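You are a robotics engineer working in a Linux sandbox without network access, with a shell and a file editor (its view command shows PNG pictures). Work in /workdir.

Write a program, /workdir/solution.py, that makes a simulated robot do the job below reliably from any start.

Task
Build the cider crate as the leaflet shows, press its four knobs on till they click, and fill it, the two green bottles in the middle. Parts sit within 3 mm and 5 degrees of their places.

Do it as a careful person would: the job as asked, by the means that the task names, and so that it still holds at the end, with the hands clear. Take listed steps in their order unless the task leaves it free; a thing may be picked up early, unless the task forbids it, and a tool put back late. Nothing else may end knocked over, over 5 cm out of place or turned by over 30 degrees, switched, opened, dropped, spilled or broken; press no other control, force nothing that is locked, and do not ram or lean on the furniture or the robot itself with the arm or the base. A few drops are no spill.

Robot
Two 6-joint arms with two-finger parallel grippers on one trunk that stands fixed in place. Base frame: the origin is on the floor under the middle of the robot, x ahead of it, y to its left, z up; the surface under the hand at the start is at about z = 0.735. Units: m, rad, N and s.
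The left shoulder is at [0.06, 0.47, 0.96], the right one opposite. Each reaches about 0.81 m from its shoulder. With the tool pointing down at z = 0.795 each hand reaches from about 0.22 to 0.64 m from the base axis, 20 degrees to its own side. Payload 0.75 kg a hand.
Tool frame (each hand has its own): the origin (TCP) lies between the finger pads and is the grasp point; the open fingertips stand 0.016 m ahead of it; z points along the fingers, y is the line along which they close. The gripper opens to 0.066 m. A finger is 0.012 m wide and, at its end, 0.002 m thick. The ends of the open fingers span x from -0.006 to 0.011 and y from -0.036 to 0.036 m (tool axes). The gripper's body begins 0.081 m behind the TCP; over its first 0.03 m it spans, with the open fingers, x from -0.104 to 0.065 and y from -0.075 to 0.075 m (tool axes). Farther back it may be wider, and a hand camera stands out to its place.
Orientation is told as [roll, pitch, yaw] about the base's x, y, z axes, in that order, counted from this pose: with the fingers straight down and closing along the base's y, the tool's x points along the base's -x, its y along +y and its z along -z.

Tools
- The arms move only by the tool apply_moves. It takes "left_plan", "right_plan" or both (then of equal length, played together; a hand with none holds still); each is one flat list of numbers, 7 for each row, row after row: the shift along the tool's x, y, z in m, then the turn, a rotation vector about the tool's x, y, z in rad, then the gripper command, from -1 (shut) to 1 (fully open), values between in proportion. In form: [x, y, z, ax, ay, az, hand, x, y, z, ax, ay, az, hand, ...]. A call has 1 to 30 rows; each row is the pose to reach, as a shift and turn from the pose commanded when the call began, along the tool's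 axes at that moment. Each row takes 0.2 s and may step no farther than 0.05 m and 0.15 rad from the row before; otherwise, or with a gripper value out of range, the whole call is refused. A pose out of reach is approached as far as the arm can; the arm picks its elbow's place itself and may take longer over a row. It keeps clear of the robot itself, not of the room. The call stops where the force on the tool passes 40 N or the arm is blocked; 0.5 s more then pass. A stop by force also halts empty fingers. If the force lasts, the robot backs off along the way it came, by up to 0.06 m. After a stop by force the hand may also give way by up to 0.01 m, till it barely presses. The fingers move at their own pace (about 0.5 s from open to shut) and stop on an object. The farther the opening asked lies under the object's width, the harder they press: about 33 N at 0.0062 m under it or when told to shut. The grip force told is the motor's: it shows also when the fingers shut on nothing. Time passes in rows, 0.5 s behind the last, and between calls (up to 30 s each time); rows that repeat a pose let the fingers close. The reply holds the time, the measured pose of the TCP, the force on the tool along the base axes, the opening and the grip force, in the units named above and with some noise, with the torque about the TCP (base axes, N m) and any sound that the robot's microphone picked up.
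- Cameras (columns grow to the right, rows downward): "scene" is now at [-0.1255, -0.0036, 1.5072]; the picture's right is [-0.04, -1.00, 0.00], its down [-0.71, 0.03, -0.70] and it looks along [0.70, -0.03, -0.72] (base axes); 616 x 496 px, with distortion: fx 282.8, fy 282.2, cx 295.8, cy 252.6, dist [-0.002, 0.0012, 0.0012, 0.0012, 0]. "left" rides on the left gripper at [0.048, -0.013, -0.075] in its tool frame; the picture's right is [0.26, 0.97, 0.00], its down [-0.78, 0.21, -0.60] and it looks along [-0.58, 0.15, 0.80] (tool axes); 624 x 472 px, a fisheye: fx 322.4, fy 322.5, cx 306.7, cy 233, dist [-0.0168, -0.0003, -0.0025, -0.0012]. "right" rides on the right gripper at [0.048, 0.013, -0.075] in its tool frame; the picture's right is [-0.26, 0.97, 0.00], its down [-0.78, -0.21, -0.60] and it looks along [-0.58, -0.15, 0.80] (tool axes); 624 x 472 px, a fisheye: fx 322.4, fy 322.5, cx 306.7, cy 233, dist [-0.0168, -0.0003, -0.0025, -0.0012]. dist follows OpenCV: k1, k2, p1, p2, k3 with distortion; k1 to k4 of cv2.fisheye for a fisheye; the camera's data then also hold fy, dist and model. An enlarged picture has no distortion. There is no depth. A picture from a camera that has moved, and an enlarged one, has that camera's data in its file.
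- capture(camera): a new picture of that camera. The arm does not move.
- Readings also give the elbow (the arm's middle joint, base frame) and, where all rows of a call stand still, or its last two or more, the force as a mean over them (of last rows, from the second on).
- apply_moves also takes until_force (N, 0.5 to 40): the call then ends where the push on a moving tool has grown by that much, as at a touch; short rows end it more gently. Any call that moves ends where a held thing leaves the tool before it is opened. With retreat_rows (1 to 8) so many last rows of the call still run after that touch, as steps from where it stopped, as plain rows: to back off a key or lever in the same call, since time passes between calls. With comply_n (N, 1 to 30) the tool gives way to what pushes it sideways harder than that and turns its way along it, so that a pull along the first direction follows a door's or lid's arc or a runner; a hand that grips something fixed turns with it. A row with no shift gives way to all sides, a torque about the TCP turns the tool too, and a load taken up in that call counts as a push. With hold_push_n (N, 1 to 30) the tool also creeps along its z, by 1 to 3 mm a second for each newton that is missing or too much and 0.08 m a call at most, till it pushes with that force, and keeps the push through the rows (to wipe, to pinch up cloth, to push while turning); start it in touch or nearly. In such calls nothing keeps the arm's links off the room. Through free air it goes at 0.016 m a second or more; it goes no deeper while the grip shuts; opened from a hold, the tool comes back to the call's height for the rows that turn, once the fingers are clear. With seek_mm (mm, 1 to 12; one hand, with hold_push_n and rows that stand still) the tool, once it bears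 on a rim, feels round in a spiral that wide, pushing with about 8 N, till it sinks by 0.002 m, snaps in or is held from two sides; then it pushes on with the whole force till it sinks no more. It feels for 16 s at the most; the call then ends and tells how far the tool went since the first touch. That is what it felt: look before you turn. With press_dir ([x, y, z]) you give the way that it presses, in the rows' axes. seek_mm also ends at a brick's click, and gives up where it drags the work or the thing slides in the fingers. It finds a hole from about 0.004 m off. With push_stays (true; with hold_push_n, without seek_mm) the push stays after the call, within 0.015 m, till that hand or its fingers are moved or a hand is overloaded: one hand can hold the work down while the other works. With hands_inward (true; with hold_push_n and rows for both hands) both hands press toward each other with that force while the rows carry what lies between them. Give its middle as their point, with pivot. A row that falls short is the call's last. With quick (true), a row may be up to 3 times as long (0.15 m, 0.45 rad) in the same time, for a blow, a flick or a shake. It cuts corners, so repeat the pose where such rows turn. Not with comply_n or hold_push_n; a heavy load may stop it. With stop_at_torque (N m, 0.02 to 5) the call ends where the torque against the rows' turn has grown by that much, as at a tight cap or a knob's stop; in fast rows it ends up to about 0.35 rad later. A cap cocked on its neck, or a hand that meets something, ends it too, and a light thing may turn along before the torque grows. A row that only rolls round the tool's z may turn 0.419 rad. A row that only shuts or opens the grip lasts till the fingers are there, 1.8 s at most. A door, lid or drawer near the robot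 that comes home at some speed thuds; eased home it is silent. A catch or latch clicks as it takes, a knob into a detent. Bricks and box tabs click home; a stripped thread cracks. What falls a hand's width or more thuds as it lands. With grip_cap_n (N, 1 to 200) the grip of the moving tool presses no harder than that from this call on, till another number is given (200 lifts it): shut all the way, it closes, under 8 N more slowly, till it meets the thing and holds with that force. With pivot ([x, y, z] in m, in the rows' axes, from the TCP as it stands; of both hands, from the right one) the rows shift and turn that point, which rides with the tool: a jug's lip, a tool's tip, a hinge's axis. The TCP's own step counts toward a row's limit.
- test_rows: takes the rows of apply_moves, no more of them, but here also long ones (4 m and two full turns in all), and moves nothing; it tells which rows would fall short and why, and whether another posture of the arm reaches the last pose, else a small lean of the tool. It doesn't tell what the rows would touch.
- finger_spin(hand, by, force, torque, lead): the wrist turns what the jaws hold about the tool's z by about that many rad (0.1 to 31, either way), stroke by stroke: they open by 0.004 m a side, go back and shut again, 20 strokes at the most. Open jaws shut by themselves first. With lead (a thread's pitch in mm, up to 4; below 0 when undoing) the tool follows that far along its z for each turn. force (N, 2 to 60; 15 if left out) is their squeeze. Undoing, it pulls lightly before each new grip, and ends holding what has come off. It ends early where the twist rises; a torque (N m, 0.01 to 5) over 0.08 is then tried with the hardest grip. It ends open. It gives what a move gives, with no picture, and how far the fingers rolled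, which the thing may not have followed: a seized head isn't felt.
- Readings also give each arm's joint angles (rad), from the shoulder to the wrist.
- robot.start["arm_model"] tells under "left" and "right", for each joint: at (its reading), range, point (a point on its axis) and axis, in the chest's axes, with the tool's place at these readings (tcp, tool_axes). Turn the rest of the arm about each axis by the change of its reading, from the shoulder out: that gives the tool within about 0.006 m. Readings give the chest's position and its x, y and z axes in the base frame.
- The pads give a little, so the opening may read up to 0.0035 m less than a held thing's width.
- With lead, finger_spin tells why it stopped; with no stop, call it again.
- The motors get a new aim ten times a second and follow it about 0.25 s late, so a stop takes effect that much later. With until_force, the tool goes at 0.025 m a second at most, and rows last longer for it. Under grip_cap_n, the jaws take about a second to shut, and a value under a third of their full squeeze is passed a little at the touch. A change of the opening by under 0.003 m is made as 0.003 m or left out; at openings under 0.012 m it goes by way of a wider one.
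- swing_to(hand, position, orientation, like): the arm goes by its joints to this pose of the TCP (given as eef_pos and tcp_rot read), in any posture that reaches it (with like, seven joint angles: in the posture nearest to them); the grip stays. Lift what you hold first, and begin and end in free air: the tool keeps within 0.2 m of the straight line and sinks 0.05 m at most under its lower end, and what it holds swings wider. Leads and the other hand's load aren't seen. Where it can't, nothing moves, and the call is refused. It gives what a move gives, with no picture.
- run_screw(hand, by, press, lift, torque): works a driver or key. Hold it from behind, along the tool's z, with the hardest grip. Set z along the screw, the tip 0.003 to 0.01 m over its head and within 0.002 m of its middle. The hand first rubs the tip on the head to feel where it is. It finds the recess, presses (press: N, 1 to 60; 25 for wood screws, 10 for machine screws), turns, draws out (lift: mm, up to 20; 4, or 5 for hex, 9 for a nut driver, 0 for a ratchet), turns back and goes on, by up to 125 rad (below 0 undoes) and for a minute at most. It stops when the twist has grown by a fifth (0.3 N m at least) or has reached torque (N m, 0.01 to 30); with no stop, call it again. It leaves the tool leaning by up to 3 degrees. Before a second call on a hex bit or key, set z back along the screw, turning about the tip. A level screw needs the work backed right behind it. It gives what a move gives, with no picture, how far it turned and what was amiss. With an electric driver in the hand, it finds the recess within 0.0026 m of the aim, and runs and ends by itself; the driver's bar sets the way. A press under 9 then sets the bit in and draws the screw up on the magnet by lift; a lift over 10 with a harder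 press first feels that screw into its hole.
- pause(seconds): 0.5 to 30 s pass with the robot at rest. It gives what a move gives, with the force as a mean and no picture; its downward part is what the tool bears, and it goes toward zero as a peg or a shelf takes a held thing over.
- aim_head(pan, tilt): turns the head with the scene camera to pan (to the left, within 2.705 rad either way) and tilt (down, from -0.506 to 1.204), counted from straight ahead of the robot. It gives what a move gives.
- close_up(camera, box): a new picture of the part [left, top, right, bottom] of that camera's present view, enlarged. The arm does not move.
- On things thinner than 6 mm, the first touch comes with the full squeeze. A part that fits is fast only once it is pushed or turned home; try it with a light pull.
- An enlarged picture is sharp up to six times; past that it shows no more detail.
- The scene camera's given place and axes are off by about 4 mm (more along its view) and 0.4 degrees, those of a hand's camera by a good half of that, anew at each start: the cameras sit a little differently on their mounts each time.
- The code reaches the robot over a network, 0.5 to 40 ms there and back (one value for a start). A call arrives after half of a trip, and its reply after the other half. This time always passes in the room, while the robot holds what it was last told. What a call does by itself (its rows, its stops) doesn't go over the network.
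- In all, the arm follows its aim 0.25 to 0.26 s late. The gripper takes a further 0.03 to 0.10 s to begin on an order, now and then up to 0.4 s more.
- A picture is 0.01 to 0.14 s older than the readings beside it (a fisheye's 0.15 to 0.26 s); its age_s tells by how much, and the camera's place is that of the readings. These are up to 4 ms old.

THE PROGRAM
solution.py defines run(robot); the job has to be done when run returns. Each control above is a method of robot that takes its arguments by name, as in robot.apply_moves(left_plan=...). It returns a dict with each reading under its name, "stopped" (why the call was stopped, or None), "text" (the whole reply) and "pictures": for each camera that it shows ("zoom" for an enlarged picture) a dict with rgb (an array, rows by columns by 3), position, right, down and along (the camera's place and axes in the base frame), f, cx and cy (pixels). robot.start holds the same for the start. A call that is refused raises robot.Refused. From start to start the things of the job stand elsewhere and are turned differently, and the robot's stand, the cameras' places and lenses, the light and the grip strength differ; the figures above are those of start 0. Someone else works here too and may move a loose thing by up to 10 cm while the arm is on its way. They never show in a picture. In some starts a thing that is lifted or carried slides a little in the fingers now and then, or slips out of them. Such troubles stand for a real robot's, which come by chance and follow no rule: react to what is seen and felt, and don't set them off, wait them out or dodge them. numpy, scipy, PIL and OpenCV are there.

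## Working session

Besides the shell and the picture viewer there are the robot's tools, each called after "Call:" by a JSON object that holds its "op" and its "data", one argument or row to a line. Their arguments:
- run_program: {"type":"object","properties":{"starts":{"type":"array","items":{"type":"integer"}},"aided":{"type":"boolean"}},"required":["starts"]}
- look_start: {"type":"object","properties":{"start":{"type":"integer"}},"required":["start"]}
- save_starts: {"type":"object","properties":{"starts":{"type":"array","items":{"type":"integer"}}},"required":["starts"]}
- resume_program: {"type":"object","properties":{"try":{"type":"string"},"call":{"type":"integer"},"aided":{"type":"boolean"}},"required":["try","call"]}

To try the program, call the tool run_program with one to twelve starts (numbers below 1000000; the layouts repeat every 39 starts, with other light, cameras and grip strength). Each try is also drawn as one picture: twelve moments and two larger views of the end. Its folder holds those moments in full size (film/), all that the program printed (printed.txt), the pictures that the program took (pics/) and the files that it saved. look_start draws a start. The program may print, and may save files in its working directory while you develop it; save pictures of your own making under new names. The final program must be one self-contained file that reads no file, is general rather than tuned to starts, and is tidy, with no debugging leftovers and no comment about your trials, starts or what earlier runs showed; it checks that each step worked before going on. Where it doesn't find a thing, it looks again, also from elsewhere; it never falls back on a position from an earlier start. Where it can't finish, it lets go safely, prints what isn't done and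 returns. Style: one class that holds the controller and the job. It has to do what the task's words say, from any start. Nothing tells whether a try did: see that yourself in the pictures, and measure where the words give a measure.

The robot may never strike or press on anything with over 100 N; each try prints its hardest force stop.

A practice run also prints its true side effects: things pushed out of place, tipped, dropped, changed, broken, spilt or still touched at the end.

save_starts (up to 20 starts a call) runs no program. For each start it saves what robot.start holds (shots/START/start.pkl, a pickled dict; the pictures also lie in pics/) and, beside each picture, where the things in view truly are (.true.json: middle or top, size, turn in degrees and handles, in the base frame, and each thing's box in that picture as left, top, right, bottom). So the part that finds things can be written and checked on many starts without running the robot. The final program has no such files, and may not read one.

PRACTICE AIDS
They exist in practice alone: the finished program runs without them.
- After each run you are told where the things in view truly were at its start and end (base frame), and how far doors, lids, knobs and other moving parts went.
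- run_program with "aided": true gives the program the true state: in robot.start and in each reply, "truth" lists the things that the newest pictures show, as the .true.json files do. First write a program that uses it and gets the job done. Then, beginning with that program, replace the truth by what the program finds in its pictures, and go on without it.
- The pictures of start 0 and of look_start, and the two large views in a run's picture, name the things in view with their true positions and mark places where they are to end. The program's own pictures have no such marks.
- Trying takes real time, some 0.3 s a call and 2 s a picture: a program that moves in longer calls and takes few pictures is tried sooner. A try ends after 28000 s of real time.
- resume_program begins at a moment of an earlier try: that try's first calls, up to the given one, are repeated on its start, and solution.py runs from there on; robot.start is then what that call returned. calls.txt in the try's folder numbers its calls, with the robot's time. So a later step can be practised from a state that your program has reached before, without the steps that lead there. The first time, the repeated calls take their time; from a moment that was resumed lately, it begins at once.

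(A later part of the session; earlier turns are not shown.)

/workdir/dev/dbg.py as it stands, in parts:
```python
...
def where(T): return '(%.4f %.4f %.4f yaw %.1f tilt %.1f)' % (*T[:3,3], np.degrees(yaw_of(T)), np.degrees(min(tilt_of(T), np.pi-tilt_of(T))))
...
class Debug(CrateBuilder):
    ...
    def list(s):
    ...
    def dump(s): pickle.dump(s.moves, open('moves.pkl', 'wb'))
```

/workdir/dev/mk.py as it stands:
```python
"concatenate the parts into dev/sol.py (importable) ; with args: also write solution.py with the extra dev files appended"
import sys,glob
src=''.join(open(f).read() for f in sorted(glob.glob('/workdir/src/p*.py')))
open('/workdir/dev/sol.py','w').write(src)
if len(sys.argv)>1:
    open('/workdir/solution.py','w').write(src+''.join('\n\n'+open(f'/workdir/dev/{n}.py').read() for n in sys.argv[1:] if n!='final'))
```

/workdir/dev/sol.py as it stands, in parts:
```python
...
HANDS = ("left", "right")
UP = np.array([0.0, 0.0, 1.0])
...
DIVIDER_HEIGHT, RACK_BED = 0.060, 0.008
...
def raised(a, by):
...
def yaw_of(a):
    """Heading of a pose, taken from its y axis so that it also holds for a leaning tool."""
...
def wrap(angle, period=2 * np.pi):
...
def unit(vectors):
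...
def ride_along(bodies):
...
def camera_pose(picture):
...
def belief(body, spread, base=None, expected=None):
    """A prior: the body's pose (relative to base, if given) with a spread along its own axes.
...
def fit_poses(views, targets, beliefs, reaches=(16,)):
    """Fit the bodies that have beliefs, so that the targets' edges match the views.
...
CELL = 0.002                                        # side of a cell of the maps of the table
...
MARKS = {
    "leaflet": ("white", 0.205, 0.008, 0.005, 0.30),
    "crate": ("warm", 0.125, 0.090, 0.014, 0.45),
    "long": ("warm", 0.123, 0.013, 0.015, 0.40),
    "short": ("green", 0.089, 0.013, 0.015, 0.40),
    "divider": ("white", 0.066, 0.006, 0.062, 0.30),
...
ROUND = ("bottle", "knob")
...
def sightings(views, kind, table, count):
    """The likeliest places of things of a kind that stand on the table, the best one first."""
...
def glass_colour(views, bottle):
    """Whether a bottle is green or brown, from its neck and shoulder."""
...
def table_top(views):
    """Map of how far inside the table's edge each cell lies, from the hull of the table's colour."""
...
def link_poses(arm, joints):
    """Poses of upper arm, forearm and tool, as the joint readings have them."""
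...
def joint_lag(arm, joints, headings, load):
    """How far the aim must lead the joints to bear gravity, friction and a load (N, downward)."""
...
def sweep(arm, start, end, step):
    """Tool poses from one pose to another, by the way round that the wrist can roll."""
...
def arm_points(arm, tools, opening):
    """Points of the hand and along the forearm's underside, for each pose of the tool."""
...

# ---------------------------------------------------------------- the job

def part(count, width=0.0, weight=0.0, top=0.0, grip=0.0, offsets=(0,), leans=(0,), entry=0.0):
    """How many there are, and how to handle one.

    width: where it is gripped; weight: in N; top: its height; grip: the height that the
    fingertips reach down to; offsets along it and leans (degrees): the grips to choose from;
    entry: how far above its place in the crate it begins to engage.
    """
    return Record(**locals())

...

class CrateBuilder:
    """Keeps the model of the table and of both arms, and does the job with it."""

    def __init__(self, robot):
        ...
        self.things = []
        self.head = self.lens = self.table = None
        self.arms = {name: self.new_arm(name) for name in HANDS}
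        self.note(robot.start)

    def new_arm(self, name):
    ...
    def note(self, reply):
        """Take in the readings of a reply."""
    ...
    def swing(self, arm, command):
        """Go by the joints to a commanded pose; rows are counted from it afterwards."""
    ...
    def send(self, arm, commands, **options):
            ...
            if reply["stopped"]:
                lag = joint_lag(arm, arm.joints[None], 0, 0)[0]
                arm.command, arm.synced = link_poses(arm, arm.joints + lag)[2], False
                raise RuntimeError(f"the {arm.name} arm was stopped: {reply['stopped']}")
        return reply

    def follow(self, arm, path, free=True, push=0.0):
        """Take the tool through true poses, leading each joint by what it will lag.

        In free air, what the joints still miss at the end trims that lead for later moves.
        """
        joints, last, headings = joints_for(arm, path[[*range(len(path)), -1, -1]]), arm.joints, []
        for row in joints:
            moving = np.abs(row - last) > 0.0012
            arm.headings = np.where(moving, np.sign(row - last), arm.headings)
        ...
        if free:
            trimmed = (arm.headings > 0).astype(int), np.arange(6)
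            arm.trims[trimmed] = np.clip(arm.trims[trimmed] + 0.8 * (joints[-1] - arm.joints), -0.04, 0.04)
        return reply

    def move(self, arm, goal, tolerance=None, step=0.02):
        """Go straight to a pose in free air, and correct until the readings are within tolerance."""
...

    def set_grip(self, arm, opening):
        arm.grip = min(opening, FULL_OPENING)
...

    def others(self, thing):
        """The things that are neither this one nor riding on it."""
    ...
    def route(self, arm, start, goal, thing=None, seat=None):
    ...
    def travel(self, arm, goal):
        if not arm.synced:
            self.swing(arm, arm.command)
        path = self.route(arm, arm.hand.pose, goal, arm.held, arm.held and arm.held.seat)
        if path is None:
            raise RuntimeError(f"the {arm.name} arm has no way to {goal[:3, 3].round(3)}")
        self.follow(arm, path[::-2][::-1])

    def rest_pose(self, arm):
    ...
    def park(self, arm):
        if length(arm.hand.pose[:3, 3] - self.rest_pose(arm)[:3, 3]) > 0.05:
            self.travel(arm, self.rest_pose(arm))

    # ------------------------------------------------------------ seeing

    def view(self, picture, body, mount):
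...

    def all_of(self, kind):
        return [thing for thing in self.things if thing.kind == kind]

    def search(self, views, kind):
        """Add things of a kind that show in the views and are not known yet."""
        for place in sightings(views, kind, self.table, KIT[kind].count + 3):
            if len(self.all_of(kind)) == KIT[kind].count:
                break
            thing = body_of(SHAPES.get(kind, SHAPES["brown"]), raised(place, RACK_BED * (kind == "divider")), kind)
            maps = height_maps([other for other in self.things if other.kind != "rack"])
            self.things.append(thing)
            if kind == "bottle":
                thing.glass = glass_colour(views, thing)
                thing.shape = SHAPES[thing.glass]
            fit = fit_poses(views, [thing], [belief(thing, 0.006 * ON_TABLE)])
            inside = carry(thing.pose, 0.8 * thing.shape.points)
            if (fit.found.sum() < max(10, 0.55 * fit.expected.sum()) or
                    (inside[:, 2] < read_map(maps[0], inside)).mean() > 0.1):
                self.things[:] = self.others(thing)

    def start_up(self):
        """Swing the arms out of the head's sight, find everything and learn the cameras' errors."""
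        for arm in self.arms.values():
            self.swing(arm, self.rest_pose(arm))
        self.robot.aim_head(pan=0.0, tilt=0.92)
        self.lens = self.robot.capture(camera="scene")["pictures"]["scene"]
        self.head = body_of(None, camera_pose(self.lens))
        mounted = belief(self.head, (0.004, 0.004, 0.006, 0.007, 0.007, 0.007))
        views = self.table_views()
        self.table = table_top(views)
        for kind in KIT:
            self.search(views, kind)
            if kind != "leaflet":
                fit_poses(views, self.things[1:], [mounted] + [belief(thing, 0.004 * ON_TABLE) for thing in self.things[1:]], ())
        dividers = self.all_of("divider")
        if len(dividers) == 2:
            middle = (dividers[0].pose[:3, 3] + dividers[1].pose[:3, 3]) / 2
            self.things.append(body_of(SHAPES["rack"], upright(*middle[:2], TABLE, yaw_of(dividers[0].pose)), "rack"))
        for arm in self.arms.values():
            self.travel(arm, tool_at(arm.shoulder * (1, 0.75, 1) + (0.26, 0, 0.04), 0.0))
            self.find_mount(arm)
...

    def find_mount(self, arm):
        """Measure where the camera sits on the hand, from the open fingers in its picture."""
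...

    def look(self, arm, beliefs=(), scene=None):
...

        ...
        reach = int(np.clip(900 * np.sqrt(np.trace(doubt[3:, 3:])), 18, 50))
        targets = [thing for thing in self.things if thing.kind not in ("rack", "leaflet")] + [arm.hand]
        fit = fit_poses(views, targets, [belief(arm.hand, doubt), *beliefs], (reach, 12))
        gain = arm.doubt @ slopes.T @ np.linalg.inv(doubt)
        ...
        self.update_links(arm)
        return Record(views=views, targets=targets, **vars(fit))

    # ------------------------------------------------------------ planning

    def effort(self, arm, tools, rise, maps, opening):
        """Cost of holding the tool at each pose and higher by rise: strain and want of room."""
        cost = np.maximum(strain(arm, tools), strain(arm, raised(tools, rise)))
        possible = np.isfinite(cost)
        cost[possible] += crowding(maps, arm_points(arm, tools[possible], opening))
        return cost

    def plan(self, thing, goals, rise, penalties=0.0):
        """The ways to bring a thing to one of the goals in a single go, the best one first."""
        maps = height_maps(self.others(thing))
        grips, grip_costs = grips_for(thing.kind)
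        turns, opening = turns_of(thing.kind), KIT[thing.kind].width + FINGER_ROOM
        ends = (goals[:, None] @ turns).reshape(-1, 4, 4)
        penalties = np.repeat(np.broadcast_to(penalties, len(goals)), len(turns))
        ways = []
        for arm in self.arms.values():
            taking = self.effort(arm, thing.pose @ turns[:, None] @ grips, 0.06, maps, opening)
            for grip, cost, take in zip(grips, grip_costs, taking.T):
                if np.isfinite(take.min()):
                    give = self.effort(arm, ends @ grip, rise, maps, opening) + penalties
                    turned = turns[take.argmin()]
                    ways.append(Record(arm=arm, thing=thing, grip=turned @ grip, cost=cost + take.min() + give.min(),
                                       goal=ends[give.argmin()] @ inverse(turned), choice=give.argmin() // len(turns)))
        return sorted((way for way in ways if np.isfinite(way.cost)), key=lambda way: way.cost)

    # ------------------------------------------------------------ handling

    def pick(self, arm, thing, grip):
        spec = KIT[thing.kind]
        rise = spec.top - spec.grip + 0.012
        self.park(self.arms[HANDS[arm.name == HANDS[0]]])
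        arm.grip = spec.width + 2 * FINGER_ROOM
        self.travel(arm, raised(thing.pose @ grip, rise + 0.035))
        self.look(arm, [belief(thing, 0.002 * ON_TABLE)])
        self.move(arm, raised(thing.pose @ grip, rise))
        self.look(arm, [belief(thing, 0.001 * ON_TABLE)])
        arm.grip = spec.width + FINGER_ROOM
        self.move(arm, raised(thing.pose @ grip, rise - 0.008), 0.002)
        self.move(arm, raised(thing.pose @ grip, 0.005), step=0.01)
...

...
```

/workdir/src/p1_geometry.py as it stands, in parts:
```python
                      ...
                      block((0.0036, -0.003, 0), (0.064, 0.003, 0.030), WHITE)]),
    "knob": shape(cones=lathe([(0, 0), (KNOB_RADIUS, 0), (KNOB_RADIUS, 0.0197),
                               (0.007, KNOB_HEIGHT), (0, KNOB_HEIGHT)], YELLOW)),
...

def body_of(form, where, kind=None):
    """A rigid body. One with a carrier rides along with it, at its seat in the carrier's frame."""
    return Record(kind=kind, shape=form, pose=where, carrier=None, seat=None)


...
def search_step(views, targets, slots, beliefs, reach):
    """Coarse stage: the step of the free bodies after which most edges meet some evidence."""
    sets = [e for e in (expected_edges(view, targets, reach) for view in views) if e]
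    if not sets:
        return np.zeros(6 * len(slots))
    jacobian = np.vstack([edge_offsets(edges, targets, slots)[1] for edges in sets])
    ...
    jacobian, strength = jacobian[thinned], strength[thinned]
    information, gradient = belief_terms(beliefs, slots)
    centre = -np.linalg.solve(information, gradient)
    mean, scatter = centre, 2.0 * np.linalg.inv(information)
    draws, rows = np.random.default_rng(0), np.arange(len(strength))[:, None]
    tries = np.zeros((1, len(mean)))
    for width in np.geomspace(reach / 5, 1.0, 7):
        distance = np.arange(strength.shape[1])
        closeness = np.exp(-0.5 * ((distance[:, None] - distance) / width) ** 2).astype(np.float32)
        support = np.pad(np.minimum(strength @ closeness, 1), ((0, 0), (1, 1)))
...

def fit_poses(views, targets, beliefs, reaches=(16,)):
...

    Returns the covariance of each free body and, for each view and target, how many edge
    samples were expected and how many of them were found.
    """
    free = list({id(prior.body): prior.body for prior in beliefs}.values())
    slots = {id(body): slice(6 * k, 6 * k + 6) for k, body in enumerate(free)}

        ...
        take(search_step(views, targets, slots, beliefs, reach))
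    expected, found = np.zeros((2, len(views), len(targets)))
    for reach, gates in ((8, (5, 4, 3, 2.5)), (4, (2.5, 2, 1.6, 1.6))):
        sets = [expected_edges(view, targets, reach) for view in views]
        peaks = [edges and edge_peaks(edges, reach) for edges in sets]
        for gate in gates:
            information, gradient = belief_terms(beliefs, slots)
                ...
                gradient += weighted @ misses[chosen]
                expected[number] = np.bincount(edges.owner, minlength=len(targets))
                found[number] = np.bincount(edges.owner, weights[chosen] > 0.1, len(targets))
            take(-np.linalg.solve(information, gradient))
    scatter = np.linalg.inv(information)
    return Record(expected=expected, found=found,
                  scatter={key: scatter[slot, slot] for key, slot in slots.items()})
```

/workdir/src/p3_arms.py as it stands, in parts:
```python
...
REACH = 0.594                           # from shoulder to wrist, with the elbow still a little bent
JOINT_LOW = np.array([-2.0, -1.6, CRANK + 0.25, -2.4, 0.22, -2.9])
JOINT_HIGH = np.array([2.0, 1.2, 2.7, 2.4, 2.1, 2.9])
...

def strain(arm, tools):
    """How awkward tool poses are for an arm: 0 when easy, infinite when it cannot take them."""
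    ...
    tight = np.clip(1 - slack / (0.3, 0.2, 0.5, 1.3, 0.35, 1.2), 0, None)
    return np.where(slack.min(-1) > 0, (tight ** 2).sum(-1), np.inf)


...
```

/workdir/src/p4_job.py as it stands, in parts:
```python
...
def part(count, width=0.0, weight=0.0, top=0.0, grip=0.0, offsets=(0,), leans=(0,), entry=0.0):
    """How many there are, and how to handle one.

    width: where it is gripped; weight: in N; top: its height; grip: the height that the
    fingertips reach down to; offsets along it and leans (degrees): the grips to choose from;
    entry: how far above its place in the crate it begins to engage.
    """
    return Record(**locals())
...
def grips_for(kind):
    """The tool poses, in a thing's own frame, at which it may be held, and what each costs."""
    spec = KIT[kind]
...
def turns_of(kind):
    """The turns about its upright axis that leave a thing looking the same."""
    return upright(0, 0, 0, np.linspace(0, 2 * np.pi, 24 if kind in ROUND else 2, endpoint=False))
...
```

```bash
cd /workdir; python - <<'E'
import re
p='src/p1_geometry.py'; s=open(p).read()
s=s.replace('''def body_of(form, where, kind=None):
    """A rigid body. One with a carrier rides along with it, at its seat in the carrier's frame."""
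    return Record(kind=kind, shape=form, pose=where, carrier=None, seat=None)
''','''def body_of(form, where, kind=None):
    """A rigid body. One with a carrier rides along with it, at its seat in the carrier's frame."""
    return Record(kind=kind, shape=form, pose=where, carrier=None, seat=None, glass=None, site=None)
''')
s=s.replace('''    Returns the covariance of each free body and, for each view and target, how many edge
    samples were expected and how many of them were found.
    """
    free = list({id(prior.body): prior.body for prior in beliefs}.values())
''','''    Returns the covariance of each free body and, for each target, how many edge samples were
    expected and how many of them were found; faint ones count for less.
    """
    free = list({id(body): body for prior in beliefs for body in (prior.base, prior.body) if body}.values())
''')
s=s.replace('''    expected, found = np.zeros((2, len(views), len(targets)))
    for reach, gates''','''    for reach, gates''')
s=s.replace('''            information, gradient = belief_terms(beliefs, slots)
            for number, edges in enumerate(sets):
                if edges is None:
                    continue
                moved, jacobian = edge_offsets(edges, targets, slots)
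                misses = moved[:, None] - peaks[number][0]
                weights = peaks[number][1] * np.maximum(1 - (misses / gate) ** 2, 0) ** 2
''','''            information, gradient = belief_terms(beliefs, slots)
            expected, found = np.zeros((2, len(targets)))
            for edges, (places, strengths) in zip(sets, peaks):
                moved, jacobian = edge_offsets(edges, targets, slots)
                misses = moved[:, None] - places
                weights = strengths * np.maximum(1 - (misses / gate) ** 2, 0) ** 2
''')
s=s.replace('''        sets = [expected_edges(view, targets, reach) for view in views]
        peaks = [edges and edge_peaks(edges, reach) for edges in sets]
''','''        sets = [e for e in (expected_edges(view, targets, reach) for view in views) if e]
        peaks = [edge_peaks(edges, reach) for edges in sets]
''')
s=s.replace('''                expected[number] = np.bincount(edges.owner, minlength=len(targets))
                found[number] = np.bincount(edges.owner, weights[chosen] > 0.1, len(targets))
''','''                counts = np.minimum(edges.contrast / 110, 1) ** 2
                expected += np.bincount(edges.owner, counts, len(targets))
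                found += np.bincount(edges.owner, counts * (weights[chosen] > 0.1), len(targets))
''')
s=s.replace('''    return Record(expected=expected, found=found,
                  scatter=''','''    return Record(expected=dict(zip(map(id, targets), expected)), found=dict(zip(map(id, targets), found)),
                  scatter=''')
s+='''

def confirmed(fit, body):
    return fit.found[id(body)] > max(6, 0.55 * fit.expected[id(body)])


def refuted(fit, body):
    return fit.found[id(body)] < 0.45 * fit.expected[id(body)] - 4
'''
s=s.replace('''    "knob": shape(''','''    "knob": shape(''')
open(p,'w').write(s)

p='src/p3_arms.py'; s=open(p).read()
s=s.replace("JOINT_LOW = np.array([-2.0, -1.6, CRANK + 0.25,","JOINT_LOW = np.array([-2.0, -1.6, CRANK + 0.33,")
s=s.replace('''    return np.where(slack.min(-1) > 0, (tight ** 2).sum(-1), np.inf)
''','''    return np.where(slack.min(-1) > 0, tight ** 2 @ (1, 1, 3, 1, 1, 1), np.inf)
''')
s=s.replace('''def strain(arm, tools):''','''def gentle_joints(arm, frame, goal, span):
    """Joint readings that bring a frame on the tool close to its goal, sparing stiff joints.

    Turning the shoulder or elbow back through its friction jolts the hand, so the wrist makes
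    up for them where a little height and tilt are the only price. span weighs the heading.
    """
    joints = joints_for(arm, goal @ inverse(frame))
    nearby = [true_tool(arm, joints + 1e-6 * change, arm.errors) @ frame for change in np.eye(6)]
    slopes = np.array([(*(near - goal)[:3, 3], *turn_of(near @ inverse(goal))) for near in nearby])
    slopes = (slopes * (1, 1, 0.4, 0.06, 0.06, span)).T / 1e-6
    options = []
    for shoulder, elbow in product((False, True), repeat=2):
        still = np.array([False, shoulder, elbow, False, False, False])
        change = still * (arm.joints - joints)
        change[~still] = np.linalg.lstsq(slopes[:, ~still], -slopes @ change, rcond=None)[0]
        reversing = (joints + change - arm.joints) * arm.headings < -1e-6
        options.append((length(slopes @ change) + reversing[1:3] @ (0.001, 0.0005), joints + change))
    return min(options, key=lambda option: option[0])[1]


def strain(arm, tools):''')
open(p,'w').write(s)
E
git init -q 2>/dev/null; mv src/p4_job.py dev/old_p4.py
cat > src/p4_kit.py <<'E'


# ---------------------------------------------------------------- the kit and its leaflet

def part(count, width=0.0, weight=0.0, top=0.0, grip=0.0, offsets=(0,), leans=(0,), room=(0, 0)):
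    """How many there are, and how to handle one.

    width: where it is gripped; weight: in N; top: its height; grip: the height that the
    fingertips reach down to; offsets along it and leans (degrees): the grips to choose from;
    room: half length and width of the patch that the hand needs round it.
    """
    return Record(**locals())


SLAT_LEANS = (0, 10, 20, 30, 40)
KIT = {
    "leaflet": part(1),
    "rack": part(1),
    "crate": part(1, 0.006, 3.3, BOARD_TOP, 0.044, leans=(0, 10, 20, 28, 35)),
    "post": part(4, 0.010, 0.0, POST_TOP, 0.068, leans=(0, 12, 24, 34, 42)),
    "divider": part(2, 0.006, 0.2, DIVIDER_HEIGHT, 0.036, (-0.022, 0.022, -0.036, 0.036),
                    (0, 12, 24, 36), (0.07, 0.05)),
    "short": part(4, SLAT_WIDTH, 0.2, SLAT_HEIGHT, 0.004, (0, -0.03, 0.03, -0.042, 0.042),
                  SLAT_LEANS, (0.03, 0.06)),
    "long": part(4, SLAT_WIDTH, 0.3, SLAT_HEIGHT, 0.004, (0, -0.03, 0.03, -0.064, 0.064),
                 SLAT_LEANS, (0.03, 0.06)),
    "knob": part(4, 2 * KNOB_RADIUS, 0.1, KNOB_HEIGHT, 0.005, (0,), (0, 12, 24, 34, 42), (0.04, 0.04)),
    "bottle": part(6, 0.028, 3.9, BOTTLE_HEIGHT, 0.145, (0,), (0, 10, 20, 30, 38, 45, 52), (0.04, 0.04)),
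}
FINGER_ROOM = 0.014                     # how much wider than a thing the fingers open round it
HOVER = 0.016                           # how high a thing waits above where it will first touch
WALL_TOP = FLOOR_TOP + 4 * SLAT_HEIGHT

# The leaflet's steps: kind, the height it rests at, the heights at which it meets its guides,
# and its places (x, y, yaw) in the crate. The crate stays where it is during each phase.
SHORT_SIDES = [(x, 0, np.pi / 2) for x in (-POST_X, POST_X)]
LONG_SIDES = [(0, y, 0) for y in (-POST_Y, POST_Y)]
STEPS = [
    ("divider", FLOOR_TOP, (BOARD_TOP, BOARD_TOP - 0.03), [(x, 0, np.pi / 2) for x in (-SLOT_X, SLOT_X)]),
    ("short", FLOOR_TOP, (POST_TOP,), SHORT_SIDES),
    ("long", FLOOR_TOP + SLAT_HEIGHT, (POST_TOP,), LONG_SIDES),
    ("short", FLOOR_TOP + 2 * SLAT_HEIGHT, (POST_TOP,), SHORT_SIDES),
    ("long", FLOOR_TOP + 3 * SLAT_HEIGHT, (POST_TOP,), LONG_SIDES),
    ("knob", WALL_TOP, (POST_TOP,), list(product((-POST_X, POST_X), (-POST_Y, POST_Y), (0,)))),
    ("bottle", FLOOR_TOP, (WALL_TOP,), list(product((-CELL_X, 0, CELL_X), (-CELL_Y, CELL_Y), (0,)))),
]
PHASES = {"divider": 0, "short": 1, "long": 1, "knob": 2, "bottle": 3}
SITES = [Record(step=step, kind=kind, pose=upright(x, y, level, yaw), name=(step, x, y),
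                entries=[rim - level for rim in rims],
                glass=("brown" if x else "green") if kind == "bottle" else None)
         for step, (kind, level, rims, places) in enumerate(STEPS) for x, y, yaw in places]

# What it costs, in the units of strain, to handle a thing once more.
HANDLING = {"crate": 4.0, "post": 6.0, "short": 2.0, "long": 2.0, "knob": 2.0, "bottle": 3.0}
HOPELESS = 100.0


def grips_for(kind):
    """The tool poses, in a thing's own frame, at which it may be held, and what each costs."""
    spec = KIT[kind]
    offset, lean = (grid.ravel() for grid in np.meshgrid(spec.offsets, np.radians(spec.leans)))
    tips = np.column_stack([offset, 0 * offset, spec.grip + 0.005 * np.sin(lean)])
    tools = tool_at(tips, 0.0, lean) @ pose((-0.0035, 0, -0.016))
    tools[:, 0, 3] += 0.011 * np.sin(lean)
    return tools, 10 * np.abs(offset) + 1.5 * lean ** 2


def turns_of(kind):
    """The turns about its upright axis that leave a thing looking the same."""
    count = 24 if kind in (*ROUND, "post") else 2
    return upright(0, 0, 0, np.linspace(0, 2 * np.pi, count, endpoint=False))


def grips_in_crate(kind, where, step):
    """The grips, in the crate's frame, for which there is room once the steps before are done."""
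    frame = upright(0.5, 0, TABLE)
    built = [body_of(SHAPES[site.glass or site.kind], frame @ site.pose) for site in SITES if site.step < step]
    grips, costs = grips_for(kind)
    tools = where @ turns_of(kind)[:, None] @ grips
    hand = hand_skin(round(1000 * (KIT[kind].width + FINGER_ROOM)))
    costs = costs + crowding(height_maps([body_of(SHAPES["crate"], frame), *built]), carry(frame @ tools, hand))
    return tools[np.isfinite(costs)], costs[np.isfinite(costs)]


def rough_effort(arm, frames, tools, costs, maps):
    """The least cost of the tool poses in each of many frames, from reach and tall things alone."""
    wrists, palms = (carry(frames, carry(tools, [point])[:, 0])
                     for point in ((0, 0, -HAND), (-0.02, 0, -0.1)))
    away = length(wrists - arm.shoulder)
    strained = (np.maximum(away - 0.55, 0) / 0.028) ** 2 + (np.maximum(0.34 - away, 0) / 0.05) ** 2
    low = (maps[0] < palms[..., 2].min() - 0.05).astype(np.uint8)
    clear = CELL * read_map(cv2.distanceTransform(low, cv2.DIST_L2, 5), palms)
    return np.where((away < 0.59) & (clear > 0.095), costs + strained, HOPELESS).min(-1)


def footprint(form, frames, half=None):
    """Middles, axes and half sizes of a shape's outline on the table, or of a patch round it."""
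    half = (form.high - form.low)[:2] / 2 if half is None else np.array(half)
    return carry(frames, [form.middle])[..., 0, :2], frames[..., :2, :2], half + 0.006


def overlap(many, one):
    (middles, axes, half), (middle, other_axes, other_half) = many, one
    gap, mixed = middles - middle, np.abs(axes.swapaxes(-1, -2) @ other_axes)
    return ((np.abs(np.einsum("...i,...ij->...j", gap, axes)) < half + mixed @ other_half).all(-1) &
            (np.abs(gap @ other_axes) < other_half + half @ mixed).all(-1))


def in_the_way(thing, frames, other):
    """At which of the frames a thing would overlap another, or leave no room to grip either."""
    mine = footprint(thing.shape, frames), footprint(thing.shape, frames, KIT[thing.kind].room)
    theirs = footprint(other.shape, other.pose), footprint(other.shape, other.pose, KIT[other.kind].room)
    return overlap(mine[0], theirs[0]) | overlap(mine[1], theirs[0]) | overlap(mine[0], theirs[1])


def spots_on(table, form, spacing, headings):
    """A grid of poses at which a shape stands wholly on the table."""
    grid = np.meshgrid(np.arange(0.24, 0.6, spacing), np.arange(-0.7, 0.7, spacing),
                       np.arange(headings) * np.pi / headings)
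    frames = upright(grid[0].ravel(), grid[1].ravel(), TABLE, grid[2].ravel())
    corners = carry(frames, np.where(CORNERS, form.high, form.low))
    return frames[read_map(table, corners).min(-1) > 0.008]
E
```

```text
(no output)
```

```bash
cd /workdir; python - <<'E'
p='src/p4_kit.py'; s=open(p).read()
a=s.index('def rough_effort'); b=s.index('def footprint')
s=s[:a]+'''def rough_effort(arm, frames, tools, costs, rise=0.03, tops=None):
    """The least cost of the tool poses in each of many frames, by reach and by tall things."""
    away = length(carry(frames, carry(tools, [(0, 0, -HAND)])[:, 0]) + rise * UP - arm.shoulder)
    costs = costs + (np.maximum(away - 0.55, 0) / 0.028) ** 2 + (np.maximum(0.34 - away, 0) / 0.05) ** 2
    possible = away < 0.59
    if tops is not None:
        palms = carry(frames, carry(tools, [(-0.02, 0, -0.1)])[:, 0])
        low = (tops < palms[..., 2].min() - 0.04).astype(np.uint8)
        possible &= CELL * read_map(cv2.distanceTransform(low, cv2.DIST_L2, 5), palms) > 0.095
    return np.where(possible, costs, HOPELESS).min(-1)


'''+s[b:]
s=s.replace('''def grips_in_crate(kind, where, step):''','''def all_grips(kind, where=pose()):
    """The grips at every turn of a thing that stands at a pose, and their costs."""
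    grips, costs = grips_for(kind)
    turns = turns_of(kind)
    return (where @ turns[:, None] @ grips).reshape(-1, 4, 4), np.tile(costs, len(turns))


def grips_in_crate(kind, where, step):''')
s=s.replace('''    grips, costs = grips_for(kind)
    tools = where @ turns_of(kind)[:, None] @ grips
    hand =''','''    tools, costs = all_grips(kind, where)
    hand =''')
open(p,'w').write(s)

old=open('dev/old_p4.py').read()
a=old.index('class CrateBuilder'); b=old.index('    # ------------------------------------------------------------ planning')
s='''

# ---------------------------------------------------------------- the job

ON_TABLE = np.array([1, 1, 0.02, 0.05, 0.05, 8])    # a spread, scaled by that of the position
IN_HAND = np.array([0.003, 0.0008, 0.003, 0.02, 0.06, 0.02])        # along the tool's axes
IN_CRATE = np.array([0.002, 0.002, 0.002, 0.03, 0.03, 0.02])


'''+old[a:b]
open('src/p5_job.py','w').write(s)
E
cat > /tmp/edit1.py <<'E'
p='/workdir/src/p5_job.py'; s=open(p).read()
def rep(a,b):
    global s
    assert s.count(a)==1,(s.count(a),a); s=s.replace(a,b)
rep('''        self.head = self.lens = self.table = None
''','''        self.head = self.lens = self.table = self.crate = None
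        self.stations = {}
        self.site_grips = {site.name: grips_in_crate(site.kind, site.pose, site.step) for site in SITES}
''')
rep('''                lag = joint_lag(arm, arm.joints[None], 0, 0)[0]
                arm.command, arm.synced = link_poses(arm, arm.joints + lag)[2], False
''','''                arm.command, arm.synced = arm.reading, False
''')
rep('''    def follow(self, arm, path, free=True, push=0.0):
        """Take the tool through true poses, leading each joint by what it will lag.

        In free air, what the joints still miss at the end trims that lead for later moves.
        """
        joints, last, headings = joints_for(arm, path[[*range(len(path)), -1, -1]]), arm.joints, []
        for row in joints:
''','''    def follow(self, arm, joints, free=True, push=0.0):
        """Take the arm through rows of joint readings, leading each joint by what it will lag.

        In free air, what the joints still miss at the end trims that lead for later moves.
        """
        joints, last, headings = np.vstack([joints, joints[-1], joints[-1]]), arm.joints, []
        for row in joints:
''')
rep('''            trimmed = (arm.headings > 0).astype(int), np.arange(6)
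            arm.trims[trimmed] = np.clip(arm.trims[trimmed] + 0.8 * (joints[-1] - arm.joints), -0.04, 0.04)
        return reply
''','''            gains = 0.6 + 0.25 * np.outer((-1, 1), arm.headings)
            arm.trims = np.clip(arm.trims + gains * (joints[-1] - arm.joints), -0.04, 0.04)
        return reply
''')
a=s.index('    def move(self'); b=s.index('    def set_grip')
s=s[:a]+'''    def move(self, arm, goal, free=True):
        self.follow(arm, joints_for(arm, sweep(arm, arm.hand.pose, goal, 0.012)), free)

    def lower(self, arm, frame, goal, stops, span):
        """Ease a frame on the tool down onto its goal, and return how far above it it ended.

        stops are pairs of a height and of how far off the frame may be there, sideways. With
        None for that, it may be touching something, and is not pulled into line.
        """
        trims = arm.trims
        for height, slack in stops:
            for _ in range(5 if slack else 1):
                self.follow(arm, [gentle_joints(arm, frame, raised(goal, height), span)])
                if not slack:
                    arm.trims = np.clip(arm.trims, trims - 0.005, trims + 0.005)
                here = arm.hand.pose @ frame
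                miss = (here - goal)[:3, 3]
                if miss[2] > height + 0.007:
                    arm.trims = trims
                    return miss[2]
                if slack and length(miss[:2]) + span * abs(wrap(yaw_of(here) - yaw_of(goal))) < slack:
                    break
            if slack:
                trims = arm.trims
        arm.trims = trims
        return miss[2]

'''+s[b:]
rep('''        if not arm.synced:
            self.swing(arm, arm.command)
        path =''','''        path =''')
rep('''        self.follow(arm, path[::-2][::-1])
''','''        self.follow(arm, joints_for(arm, path[::-2][::-1]))
''')
rep('''            self.travel(arm, self.rest_pose(arm))
''','''            self.travel(arm, self.rest_pose(arm))
        if not arm.synced:
            self.swing(arm, self.rest_pose(arm))
''')
a=s.index('    def all_of(self'); b=s.index('    def find_mount')
s=s[:a]+'''    def all_of(self, kind):
        return [thing for thing in self.things if thing.kind == kind]

    def search(self, views, kind):
        """Add things of a kind that show in the views and are not known yet."""
        for place in sightings(views, kind, self.table, KIT[kind].count + 3):
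            if len(self.all_of(kind)) == KIT[kind].count:
                break
            thing = body_of(SHAPES.get(kind, SHAPES["brown"]), raised(place, RACK_BED * (kind == "divider")), kind)
            maps = height_maps([other for other in self.things if other.kind != "rack"])
            self.things.append(thing)
            if kind == "bottle":
                thing.glass = glass_colour(views, thing)
                thing.shape = SHAPES[thing.glass]
            fit = fit_poses(views, [thing], [belief(thing, 0.006 * ON_TABLE)])
            inside = carry(thing.pose, 0.8 * thing.shape.points)
            if not confirmed(fit, thing) or (inside[:, 2] < read_map(maps[0], inside)).mean() > 0.1:
                self.things[:] = self.others(thing)

    def parts(self):
        return [thing for thing in self.things if thing.kind not in ("rack", "leaflet")]

    def start_up(self):
        """Swing the arms out of the head's sight, find everything and learn the cameras' errors."""
        for arm in self.arms.values():
            self.swing(arm, self.rest_pose(arm))
        self.robot.aim_head(pan=0.0, tilt=0.92)
        self.lens = self.robot.capture(camera="scene")["pictures"]["scene"]
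        self.head = body_of(None, camera_pose(self.lens))
        mounted = belief(self.head, (0.004, 0.004, 0.006, 0.007, 0.007, 0.007))
        views = self.table_views()
        self.table = table_top(views)
        for kind in MARKS:
            self.search(views, kind)
            if self.parts():
                fit_poses(views, self.parts(), [mounted] + [belief(thing, 0.004 * ON_TABLE) for thing in self.parts()], ())
        self.crate = self.all_of("crate")[0]
        dividers = self.all_of("divider")
        if len(dividers) == 2:
            middle = (dividers[0].pose[:3, 3] + dividers[1].pose[:3, 3]) / 2
            self.things.append(body_of(SHAPES["rack"], upright(*middle[:2], TABLE, yaw_of(dividers[0].pose)), "rack"))
        for arm in self.arms.values():
            self.travel(arm, tool_at(arm.shoulder * (1, 0.75, 1) + (0.26, 0, 0.04), 0.0))
            self.find_mount(arm)
            self.look(arm)
            self.park(arm)

'''+s[b:]
rep('''        targets = [thing for thing in self.things if thing.kind not in ("rack", "leaflet")] + [arm.hand]
        fit = fit_poses(views, targets,''','''        fit = fit_poses(views, [*self.parts(), arm.hand],''')
rep('''        return Record(views=views, targets=targets, **vars(fit))
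''','''        return Record(views=views, **vars(fit))
''')
s+='''    # ------------------------------------------------------------ planning

    def open_sites(self):
        taken = {thing.site for thing in self.things}
        return [site for site in SITES if site.name not in taken]

    def loose(self, site):
        """The things that could go to a site."""
        return [thing for thing in self.all_of(site.kind) if thing.glass == site.glass and not thing.site]

    def effort(self, arm, tools, costs, rise, maps, opening):
        """Add to the costs of tool poses their strain, also higher by rise, and their want of room."""
        costs = costs + np.maximum(strain(arm, tools), strain(arm, raised(tools, rise)))
        best = np.argsort(costs)[:min(170, np.isfinite(costs).sum())]
        result = np.full(len(tools), np.inf)
        result[best] = costs[best] + crowding(maps, arm_points(arm, tools[best], opening))
        return result

    def plan(self, thing, goals, rise, penalties=0.0, post=None):
        """The ways to bring a thing to one of the goals in a single go.

        With post, the crate is to be held by the post at that pose in its frame.
        """
        spec = KIT[thing.kind if post is None else "post"]
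        grips, grip_costs = grips_for(thing.kind) if post is None else all_grips("post", post)
        turns = turns_of(thing.kind)[:None if post is None else 1]
        maps = height_maps(self.others(thing))
        near = height_maps(self.things) if thing is self.crate else maps
        ends = (goals[:, None] @ turns).reshape(-1, 4, 4)
        penalties = np.repeat(np.broadcast_to(penalties, len(goals)), len(turns))
        opening, clear = spec.width + FINGER_ROOM, spec.top - spec.grip + 0.03
        ways = []
        for arm, (grip, cost) in product(self.arms.values(), zip(grips, grip_costs)):
            take = self.effort(arm, thing.pose @ turns @ grip, cost, clear, near, opening)
            if np.isfinite(take.min()):
                give = self.effort(arm, ends @ grip, penalties, max(rise, clear), maps, opening)
                turned = turns[take.argmin()]
                ways.append(Record(arm=arm, thing=thing, spec=spec, grip=turned @ grip, site=None,
                                   goal=ends[give.argmin()] @ inverse(turned), rise=rise,
                                   choice=give.argmin() // len(turns), cost=take.min() + give.min()))
        return [way for way in ways if np.isfinite(way.cost)]

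    def best_way(self, ways):
        """The cheapest of the ways for which the arm has routes, or None."""
        for way in sorted(ways, key=lambda way: way.cost)[:12]:
            arm, start = way.arm, way.thing.pose @ way.grip
            if (self.route(arm, raised(start, 0.025), raised(way.goal @ way.grip, max(way.rise, 0.025)),
                           way.thing, inverse(way.grip)) is not None and
                    self.route(arm, arm.hand.pose, raised(start, way.spec.top - way.spec.grip + 0.03)) is not None):
                return way
        return None

    def ways_in(self, sites):
        """Ways to bring a loose thing straight to one of the sites, which are all alike."""
        goals = self.crate.pose @ np.array([site.pose for site in sites])
        ways = [way for thing in self.loose(sites[0])
                for way in self.plan(thing, goals, sites[0].entries[0] + HOVER)]
        for way in ways:
            way.site = sites[way.choice]
        return ways

    def site_effort(self, arm, site, frames, tops=None):
        return rough_effort(arm, frames, *self.site_grips[site.name], site.entries[0] + HOVER, tops)

    def ways_aside(self, thing, sites, keep_clear=()):
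        """Ways to a free spot from which the thing can later go to the sites with ease."""
        spots = spots_on(self.table, thing.shape, 0.025, 1 if thing.kind in ROUND else 6)
        crates = [body_of(SHAPES["crate"], frame, "crate") for frame in (*self.stations.values(), *keep_clear)]
        spots = spots[~np.any([in_the_way(thing, spots, other) for other in self.things + crates], 0)]
        station = self.stations[PHASES[thing.kind]][None]
        onward = np.min([np.mean([self.site_effort(arm, site, station).clip(0, 6) for site in sites]) +
                         (np.maximum(np.abs(length(spots[:, :2, 3] - arm.shoulder[:2]) - 0.42) - 0.05, 0) / 0.06) ** 2
                         for arm in self.arms.values()], 0)
        return self.plan(thing, spots, HOVER, onward + 2 * length(spots[:, :2, 3] - thing.pose[:2, 3]))

    def clearing_cost(self, frames, phase):
        """For crate poses, the cost of moving what will still be in the way when a phase begins."""
        return sum(in_the_way(self.crate, frames, other) * HANDLING.get(other.kind, HOPELESS)
                   for other in self.others(self.crate) if PHASES.get(other.kind, phase) >= phase)

    def choose_stations(self):
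        """Where the crate is to stand in each phase, so that the rest of the job costs least."""
        frames = np.concatenate([self.crate.pose[None], spots_on(self.table, self.crate.shape, 0.018, 12)])
        tops, arms = height_maps(self.others(self.crate))[0], list(self.arms.values())
        phases = {}
        for site in self.open_sites():
            phases.setdefault(PHASES[site.kind], []).append(site)
        onward, choices = np.zeros(len(frames)), {}
        for phase, sites in reversed(phases.items()):
            staying = onward
            for site in sites:
                stock = np.reshape([thing.pose for thing in self.loose(site)], (-1, 4, 4))
                beyond = [(rough_effort(arm, stock, *all_grips(site.kind)) > 4).sum() / max(len(stock), 1) for arm in arms]
                staying = staying + np.min([self.site_effort(arm, site, frames, tops) + share * HANDLING.get(site.kind, HOPELESS)
                                            for arm, share in zip(arms, beyond)], 0)
            grips = grips_in_crate("crate", pose(), sites[0].step)
            lifting = np.array([rough_effort(arm, frames, *grips, 0.06, tops) for arm in arms])
            arriving = (lifting + self.clearing_cost(frames, phase) + staying +
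                        2 * length(frames[:, :2, 3] - self.crate.pose[:2, 3]))
            moving = HANDLING["crate"] + lifting + arriving.min(1)[:, None]
            choices[phase] = np.where(staying <= moving.min(0), np.arange(len(frames)), arriving.argmin(1)[moving.argmin(0)])
            onward = np.minimum(staying, moving.min(0))
        index = 0
        for phase in phases:
            index = choices[phase][index]
            self.stations[phase] = frames[index]

    def choose_drag(self, phase):
        """The post by which to drag the crate along its diagonal into reach, and the poses on the way."""
        options = []
        grips = grips_in_crate("crate", pose(), self.open_sites()[0].step)
        for x, y in product((-POST_X, POST_X), (-POST_Y, POST_Y)):
            post = pose((x, y, 0))
            frames = self.crate.pose @ pose(np.outer(np.arange(0.02, 0.2, 0.02), unit(post[:3, 3])))
            holding, lifting = (np.min([rough_effort(arm, where, *tools, 0.06) for arm in self.arms.values()], 0)
                                for where, tools in ((self.crate.pose[None], all_grips("post", post)), (frames, grips)))
            costs = holding + lifting + np.maximum.accumulate(self.clearing_cost(frames, phase)) + 0.2 * np.arange(len(frames))
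            options.append((costs.min(), post, frames[:costs.argmin() + 1]))
        return min(options, key=lambda option: option[0])[1:]

    # ------------------------------------------------------------ handling

    def pick(self, way):
        arm, thing, spec = way.arm, way.thing, way.spec
        rise = spec.top - spec.grip
        self.park(self.arms[HANDS[arm.name == HANDS[0]]])
        arm.grip = spec.width + 2 * FINGER_ROOM
        self.travel(arm, raised(thing.pose @ way.grip, rise + 0.03))
        if not confirmed(self.look(arm, [belief(thing, 0.003 * ON_TABLE)]), thing):
            raise RuntimeError(f"the {thing.kind} is not where it was")
        arm.grip = spec.width + FINGER_ROOM
        stops = [(rise + 0.008, 0.004), (0.007, 0.0025), (0.0, 0.002)]
        if self.lower(arm, pose((0, 0, 0.008)), thing.pose @ way.grip @ pose((0, 0, 0.008)), stops, 0.03) > 0.005:
            raise RuntimeError(f"the fingers did not get down round the {thing.kind}")
        self.set_grip(arm, 0.0)
        if not -0.005 < arm.opening - spec.width < 0.003:
            raise RuntimeError(f"the fingers closed to {arm.opening:.4f} m on the {thing.kind}")
        arm.held, thing.carrier, thing.seat = thing, arm.hand, inverse(way.grip)

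    def release(self, way):
        """Let go, and lift the hand clear."""
        arm = way.arm
        way.thing.carrier, arm.held, arm.load = None, None, 0.0
        self.follow(arm, [arm.joints], free=False)
        self.set_grip(arm, way.spec.width + FINGER_ROOM)
        self.move(arm, raised(arm.hand.pose, way.spec.top - way.spec.grip + 0.03))

    def transfer(self, way):
        """Pick a thing up, and set it into the crate or down on the table."""
        arm, thing, site = way.arm, way.thing, way.site
        base = self.crate if site else body_of(None, pose())
        target = inverse(base.pose) @ way.goal
        entries = site.entries if site else []
        stops = [(way.rise - HOVER + height, slack) for height, slack in ((0.008, 0.002), (0.004, 0.001))]
        height = stops[-1][0]
        while height > 0:
            close = any(-0.004 < height - entry < 0.013 for entry in entries)
            height = max(height - (0.003 if close else 0.01), -0.002)
            stops.append((height, None))
        self.pick(way)
        arm.load = sum(KIT[other.kind].weight for other in self.things if thing in (other, other.carrier))
        self.move(arm, raised(arm.hand.pose, 0.025))
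        self.travel(arm, raised(way.goal, max(way.rise, 0.025)) @ inverse(thing.seat))
        for _ in range(5):
            beliefs = [belief(arm.hand, IN_HAND, thing)] + [belief(base, 0.002 * ON_TABLE)] * bool(site)
            points = [carry(body.pose, body.shape.points) for body in (thing, base) if body.shape]
            fit = self.look(arm, beliefs, np.concatenate(points))
            height = self.lower(arm, thing.seat, base.pose @ target, stops, thing.shape.high[0])
            if height < 0.005:
                break
            self.move(arm, raised(base.pose @ target, way.rise) @ inverse(thing.seat))
        else:
            raise RuntimeError(f"the {thing.kind} does not go down")
        self.release(way)
        thing.pose = base.pose @ target
        if site:
            thing.carrier, thing.seat, thing.site = base, target, site.name
        beliefs = [belief(thing, IN_CRATE, base), belief(base, 0.002 * ON_TABLE)] if site else [belief(thing, 0.003 * ON_TABLE)]
        fit = self.look(arm, beliefs, np.concatenate([carry(part.pose, part.shape.points) for part in self.parts()]))
        if site:
            thing.seat = target
        ride_along(self.things)

    def drag(self, way):
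        self.pick(way)
        self.move(way.arm, way.goal @ way.grip, free=False)
        self.release(way)
        self.crate.pose = way.goal
        ride_along(self.things)
        self.look(way.arm, [belief(self.crate, 0.012 * ON_TABLE)], carry(way.goal, self.crate.shape.points))

    # ------------------------------------------------------------ the order of work

    def clear(self, frames):
        """Move one thing that is in the way of the crate at these poses; False if there is none."""
        blocking = [other for other in self.others(self.crate)
                    if other.kind in HANDLING and in_the_way(self.crate, frames, other).any()]
        if blocking:
            self.take(self.transfer, [way for thing in blocking for way in self.ways_aside(
                thing, [site for site in self.open_sites() if site.kind == thing.kind], frames)])
        return bool(blocking)

    def take(self, action, ways):
        way = self.best_way(ways)
        if way is None:
            raise RuntimeError("there is no way to do the next step")
        action(way)

    def advance(self):
        """Do the next single thing that the job needs."""
        sites = self.open_sites()
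        sites = [site for site in sites if site.step == sites[0].step]
        phase = PHASES[sites[0].kind]
        if phase not in self.stations:
            self.choose_stations()
        station = self.stations[phase]
        off = inverse(station) @ self.crate.pose
        if length(off[:3, 3]) > 0.015 or abs(wrap(yaw_of(off), np.pi)) > 0.12:
            ways = self.plan(self.crate, station[None], HOVER)
            if ways:
                if not self.clear(station[None]):
                    self.take(self.transfer, ways)
                return
            post, frames = self.choose_drag(phase)
            if not self.clear(frames):
                self.take(self.drag, self.plan(self.crate, frames[-1:], 0.0, post=post))
                self.stations.clear()
            return
        if sites[0].kind == "bottle":
            stock = np.mean([thing.pose[:3, 3] for site in sites for thing in self.loose(site)], 0)
            shoulder = min((arm.shoulder for arm in self.arms.values()), key=lambda point: length(point - stock))
            sites = [max(sites, key=lambda site: length((self.crate.pose @ site.pose)[:3, 3] - shoulder))]
        way = self.best_way(self.ways_in(sites))
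        if way:
            self.transfer(way)
        else:
            self.take(self.transfer, [way for thing in self.loose(sites[0]) for way in self.ways_aside(thing, sites)])
'''
open(p,'w').write(s)
E
python /tmp/edit1.py; python dev/mk.py; python -c "
import sys; sys.path.insert(0,'dev'); import sol"
```

```text
(no output)
```

```bash
cd /workdir; sed -i 's/if thing in (other, other.carrier))/if other is thing or other.carrier is thing)/' src/p5_job.py; python dev/mk.py
cat > dev/mklay.py <<'E'
"true things + what the start picture shows of knobs/leaflet/last bottle -> lay/N.pkl"
import sys,pickle,json,os; sys.path[:0]=['/workdir/dev']
from sol import *
os.makedirs('lay',exist_ok=True)
for s in range(39):
    st=pickle.load(open(f'shots/{s}/start.pkl','rb'))
    b=CrateBuilder.__new__(CrateBuilder); b.robot=Record(start=st); b.things=[]; b.arms={n:b.new_arm(n) for n in HANDS}; b.note(st)
    pic=st['pictures']['scene']; head=body_of(None,camera_pose(pic)); 
    for t in json.load(open(f'shots/{s}/pics/000_scene.true.json'))['things']:
        kind={'crate floor':'crate','cross divider':'divider','long slat':'long','short slat':'short'}.get(t['name'],'bottle')
        glass=None if kind!='bottle' else 'green' if 'apple' in t['name'] else 'brown'
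        o=body_of(SHAPES[glass or kind],upright(*t['centre'][:2],TABLE+RACK_BED*(kind=='divider'),np.radians(t['yaw'])),kind); o.glass=glass; b.things.append(o)
    v=b.view(pic,head,pose())
    fit_poses([v],list(b.things),[belief(head,(0.004,0.004,0.006,0.007,0.007,0.007))],(8,))
    b.table=table_top([v])
    for kind in ('leaflet','bottle','knob'):
        n=KIT[kind].count-len(b.all_of(kind))
        for P in sightings([v],kind,b.table,n):
            o=body_of(SHAPES.get(kind,SHAPES['brown']),P,kind); o.glass='brown' if kind=='bottle' else None; b.things.append(o)
    d=b.all_of('divider'); m=(d[0].pose[:3,3]+d[1].pose[:3,3])/2
    b.things.append(body_of(SHAPES['rack'],upright(*m[:2],TABLE,yaw_of(d[0].pose)),'rack'))
    print(s,{k:len(b.all_of(k)) for k in ('leaflet','bottle','knob')},[o.pose[:2,3].round(2).tolist() for o in b.all_of('leaflet')])
    pickle.dump(([(o.kind,o.glass,o.pose) for o in b.things],b.table.astype(np.float16)),open(f'lay/{s}.pkl','wb'))
E
time python dev/mklay.py
```

```text
0 {'leaflet': 1, 'bottle': 6, 'knob': 3} [[0.68, -0.09]]
1 {'leaflet': 1, 'bottle': 6, 'knob': 4} [[0.7, -0.01]]
2 {'leaflet': 0, 'bottle': 6, 'knob': 4} []
3 {'leaflet': 1, 'bottle': 6, 'knob': 1} [[0.77, -0.29]]
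4 {'leaflet': 1, 'bottle': 6, 'knob': 2} [[0.79, -0.1]]
5 {'leaflet': 1, 'bottle': 6, 'knob': 4} [[0.87, -0.2]]
6 {'leaflet': 0, 'bottle': 6, 'knob': 3} []
7 {'leaflet': 1, 'bottle': 6, 'knob': 4} [[0.7, 0.05]]
8 {'leaflet': 0, 'bottle': 6, 'knob': 4} []
9 {'leaflet': 1, 'bottle': 6, 'knob': 3} [[0.73, -0.05]]
10 {'leaflet': 1, 'bottle': 6, 'knob': 4} [[0.68, 0.03]]
11 {'leaflet': 0, 'bottle': 6, 'knob': 1} []
12 {'leaflet': 1, 'bottle': 6, 'knob': 4} [[0.86, -0.13]]
13 {'leaflet': 1, 'bottle': 6, 'knob': 4} [[0.9, -0.09]]
14 {'leaflet': 1, 'bottle': 6, 'knob': 3} [[0.82, -0.07]]
15 {'leaflet': 0, 'bottle': 6, 'knob': 4} []
16 {'leaflet': 0, 'bottle': 6, 'knob': 4} []
17 {'leaflet': 0, 'bottle': 6, 'knob': 4} []
18 {'leaflet': 1, 'bottle': 6, 'knob': 4} [[0.72, -0.21]]
19 {'leaflet': 1, 'bottle': 6, 'knob': 4} [[0.86, -0.36]]
20 {'leaflet': 1, 'bottle': 6, 'knob': 3} [[0.88, -0.29]]
21 {'leaflet': 1, 'bottle': 6, 'knob': 4} [[0.85, -0.23]]
22 {'leaflet': 0, 'bottle': 6, 'knob': 3} []
23 {'leaflet': 0, 'bottle': 6, 'knob': 3} []
24 {'leaflet': 0, 'bottle': 6, 'knob': 1} []
25 {'leaflet': 0, 'bottle': 6, 'knob': 3} []
26 {'leaflet': 1, 'bottle': 6, 'knob': 4} [[0.8, -0.16]]
27 {'leaflet': 0, 'bottle': 6, 'knob': 2} []
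28 {'leaflet': 1, 'bottle': 6, 'knob': 2} [[0.84, -0.19]]
29 {'leaflet': 1, 'bottle': 6, 'knob': 4} [[0.85, -0.19]]
30 {'leaflet': 0, 'bottle': 6, 'knob': 3} []
31 {'leaflet': 1, 'bottle': 6, 'knob': 4} [[0.9, -0.31]]
32 {'leaflet': 1, 'bottle': 6, 'knob': 4} [[0.7, -0.04]]
33 {'leaflet': 1, 'bottle': 6, 'knob': 3} [[0.69, 0.11]]
34 {'leaflet': 1, 'bottle': 6, 'knob': 4} [[0.91, -0.07]]
35 {'leaflet': 0, 'bottle': 6, 'knob': 4} []
36 {'leaflet': 1, 'bottle': 6, 'knob': 4} [[0.71, -0.01]]
37 {'leaflet': 1, 'bottle': 6, 'knob': 4} [[0.92, -0.26]]
38 {'leaflet': 1, 'bottle': 6, 'knob': 2} [[0.71, -0.03]]
real	1m42.067s
user	2m1.976s
sys	0m4.788s
```

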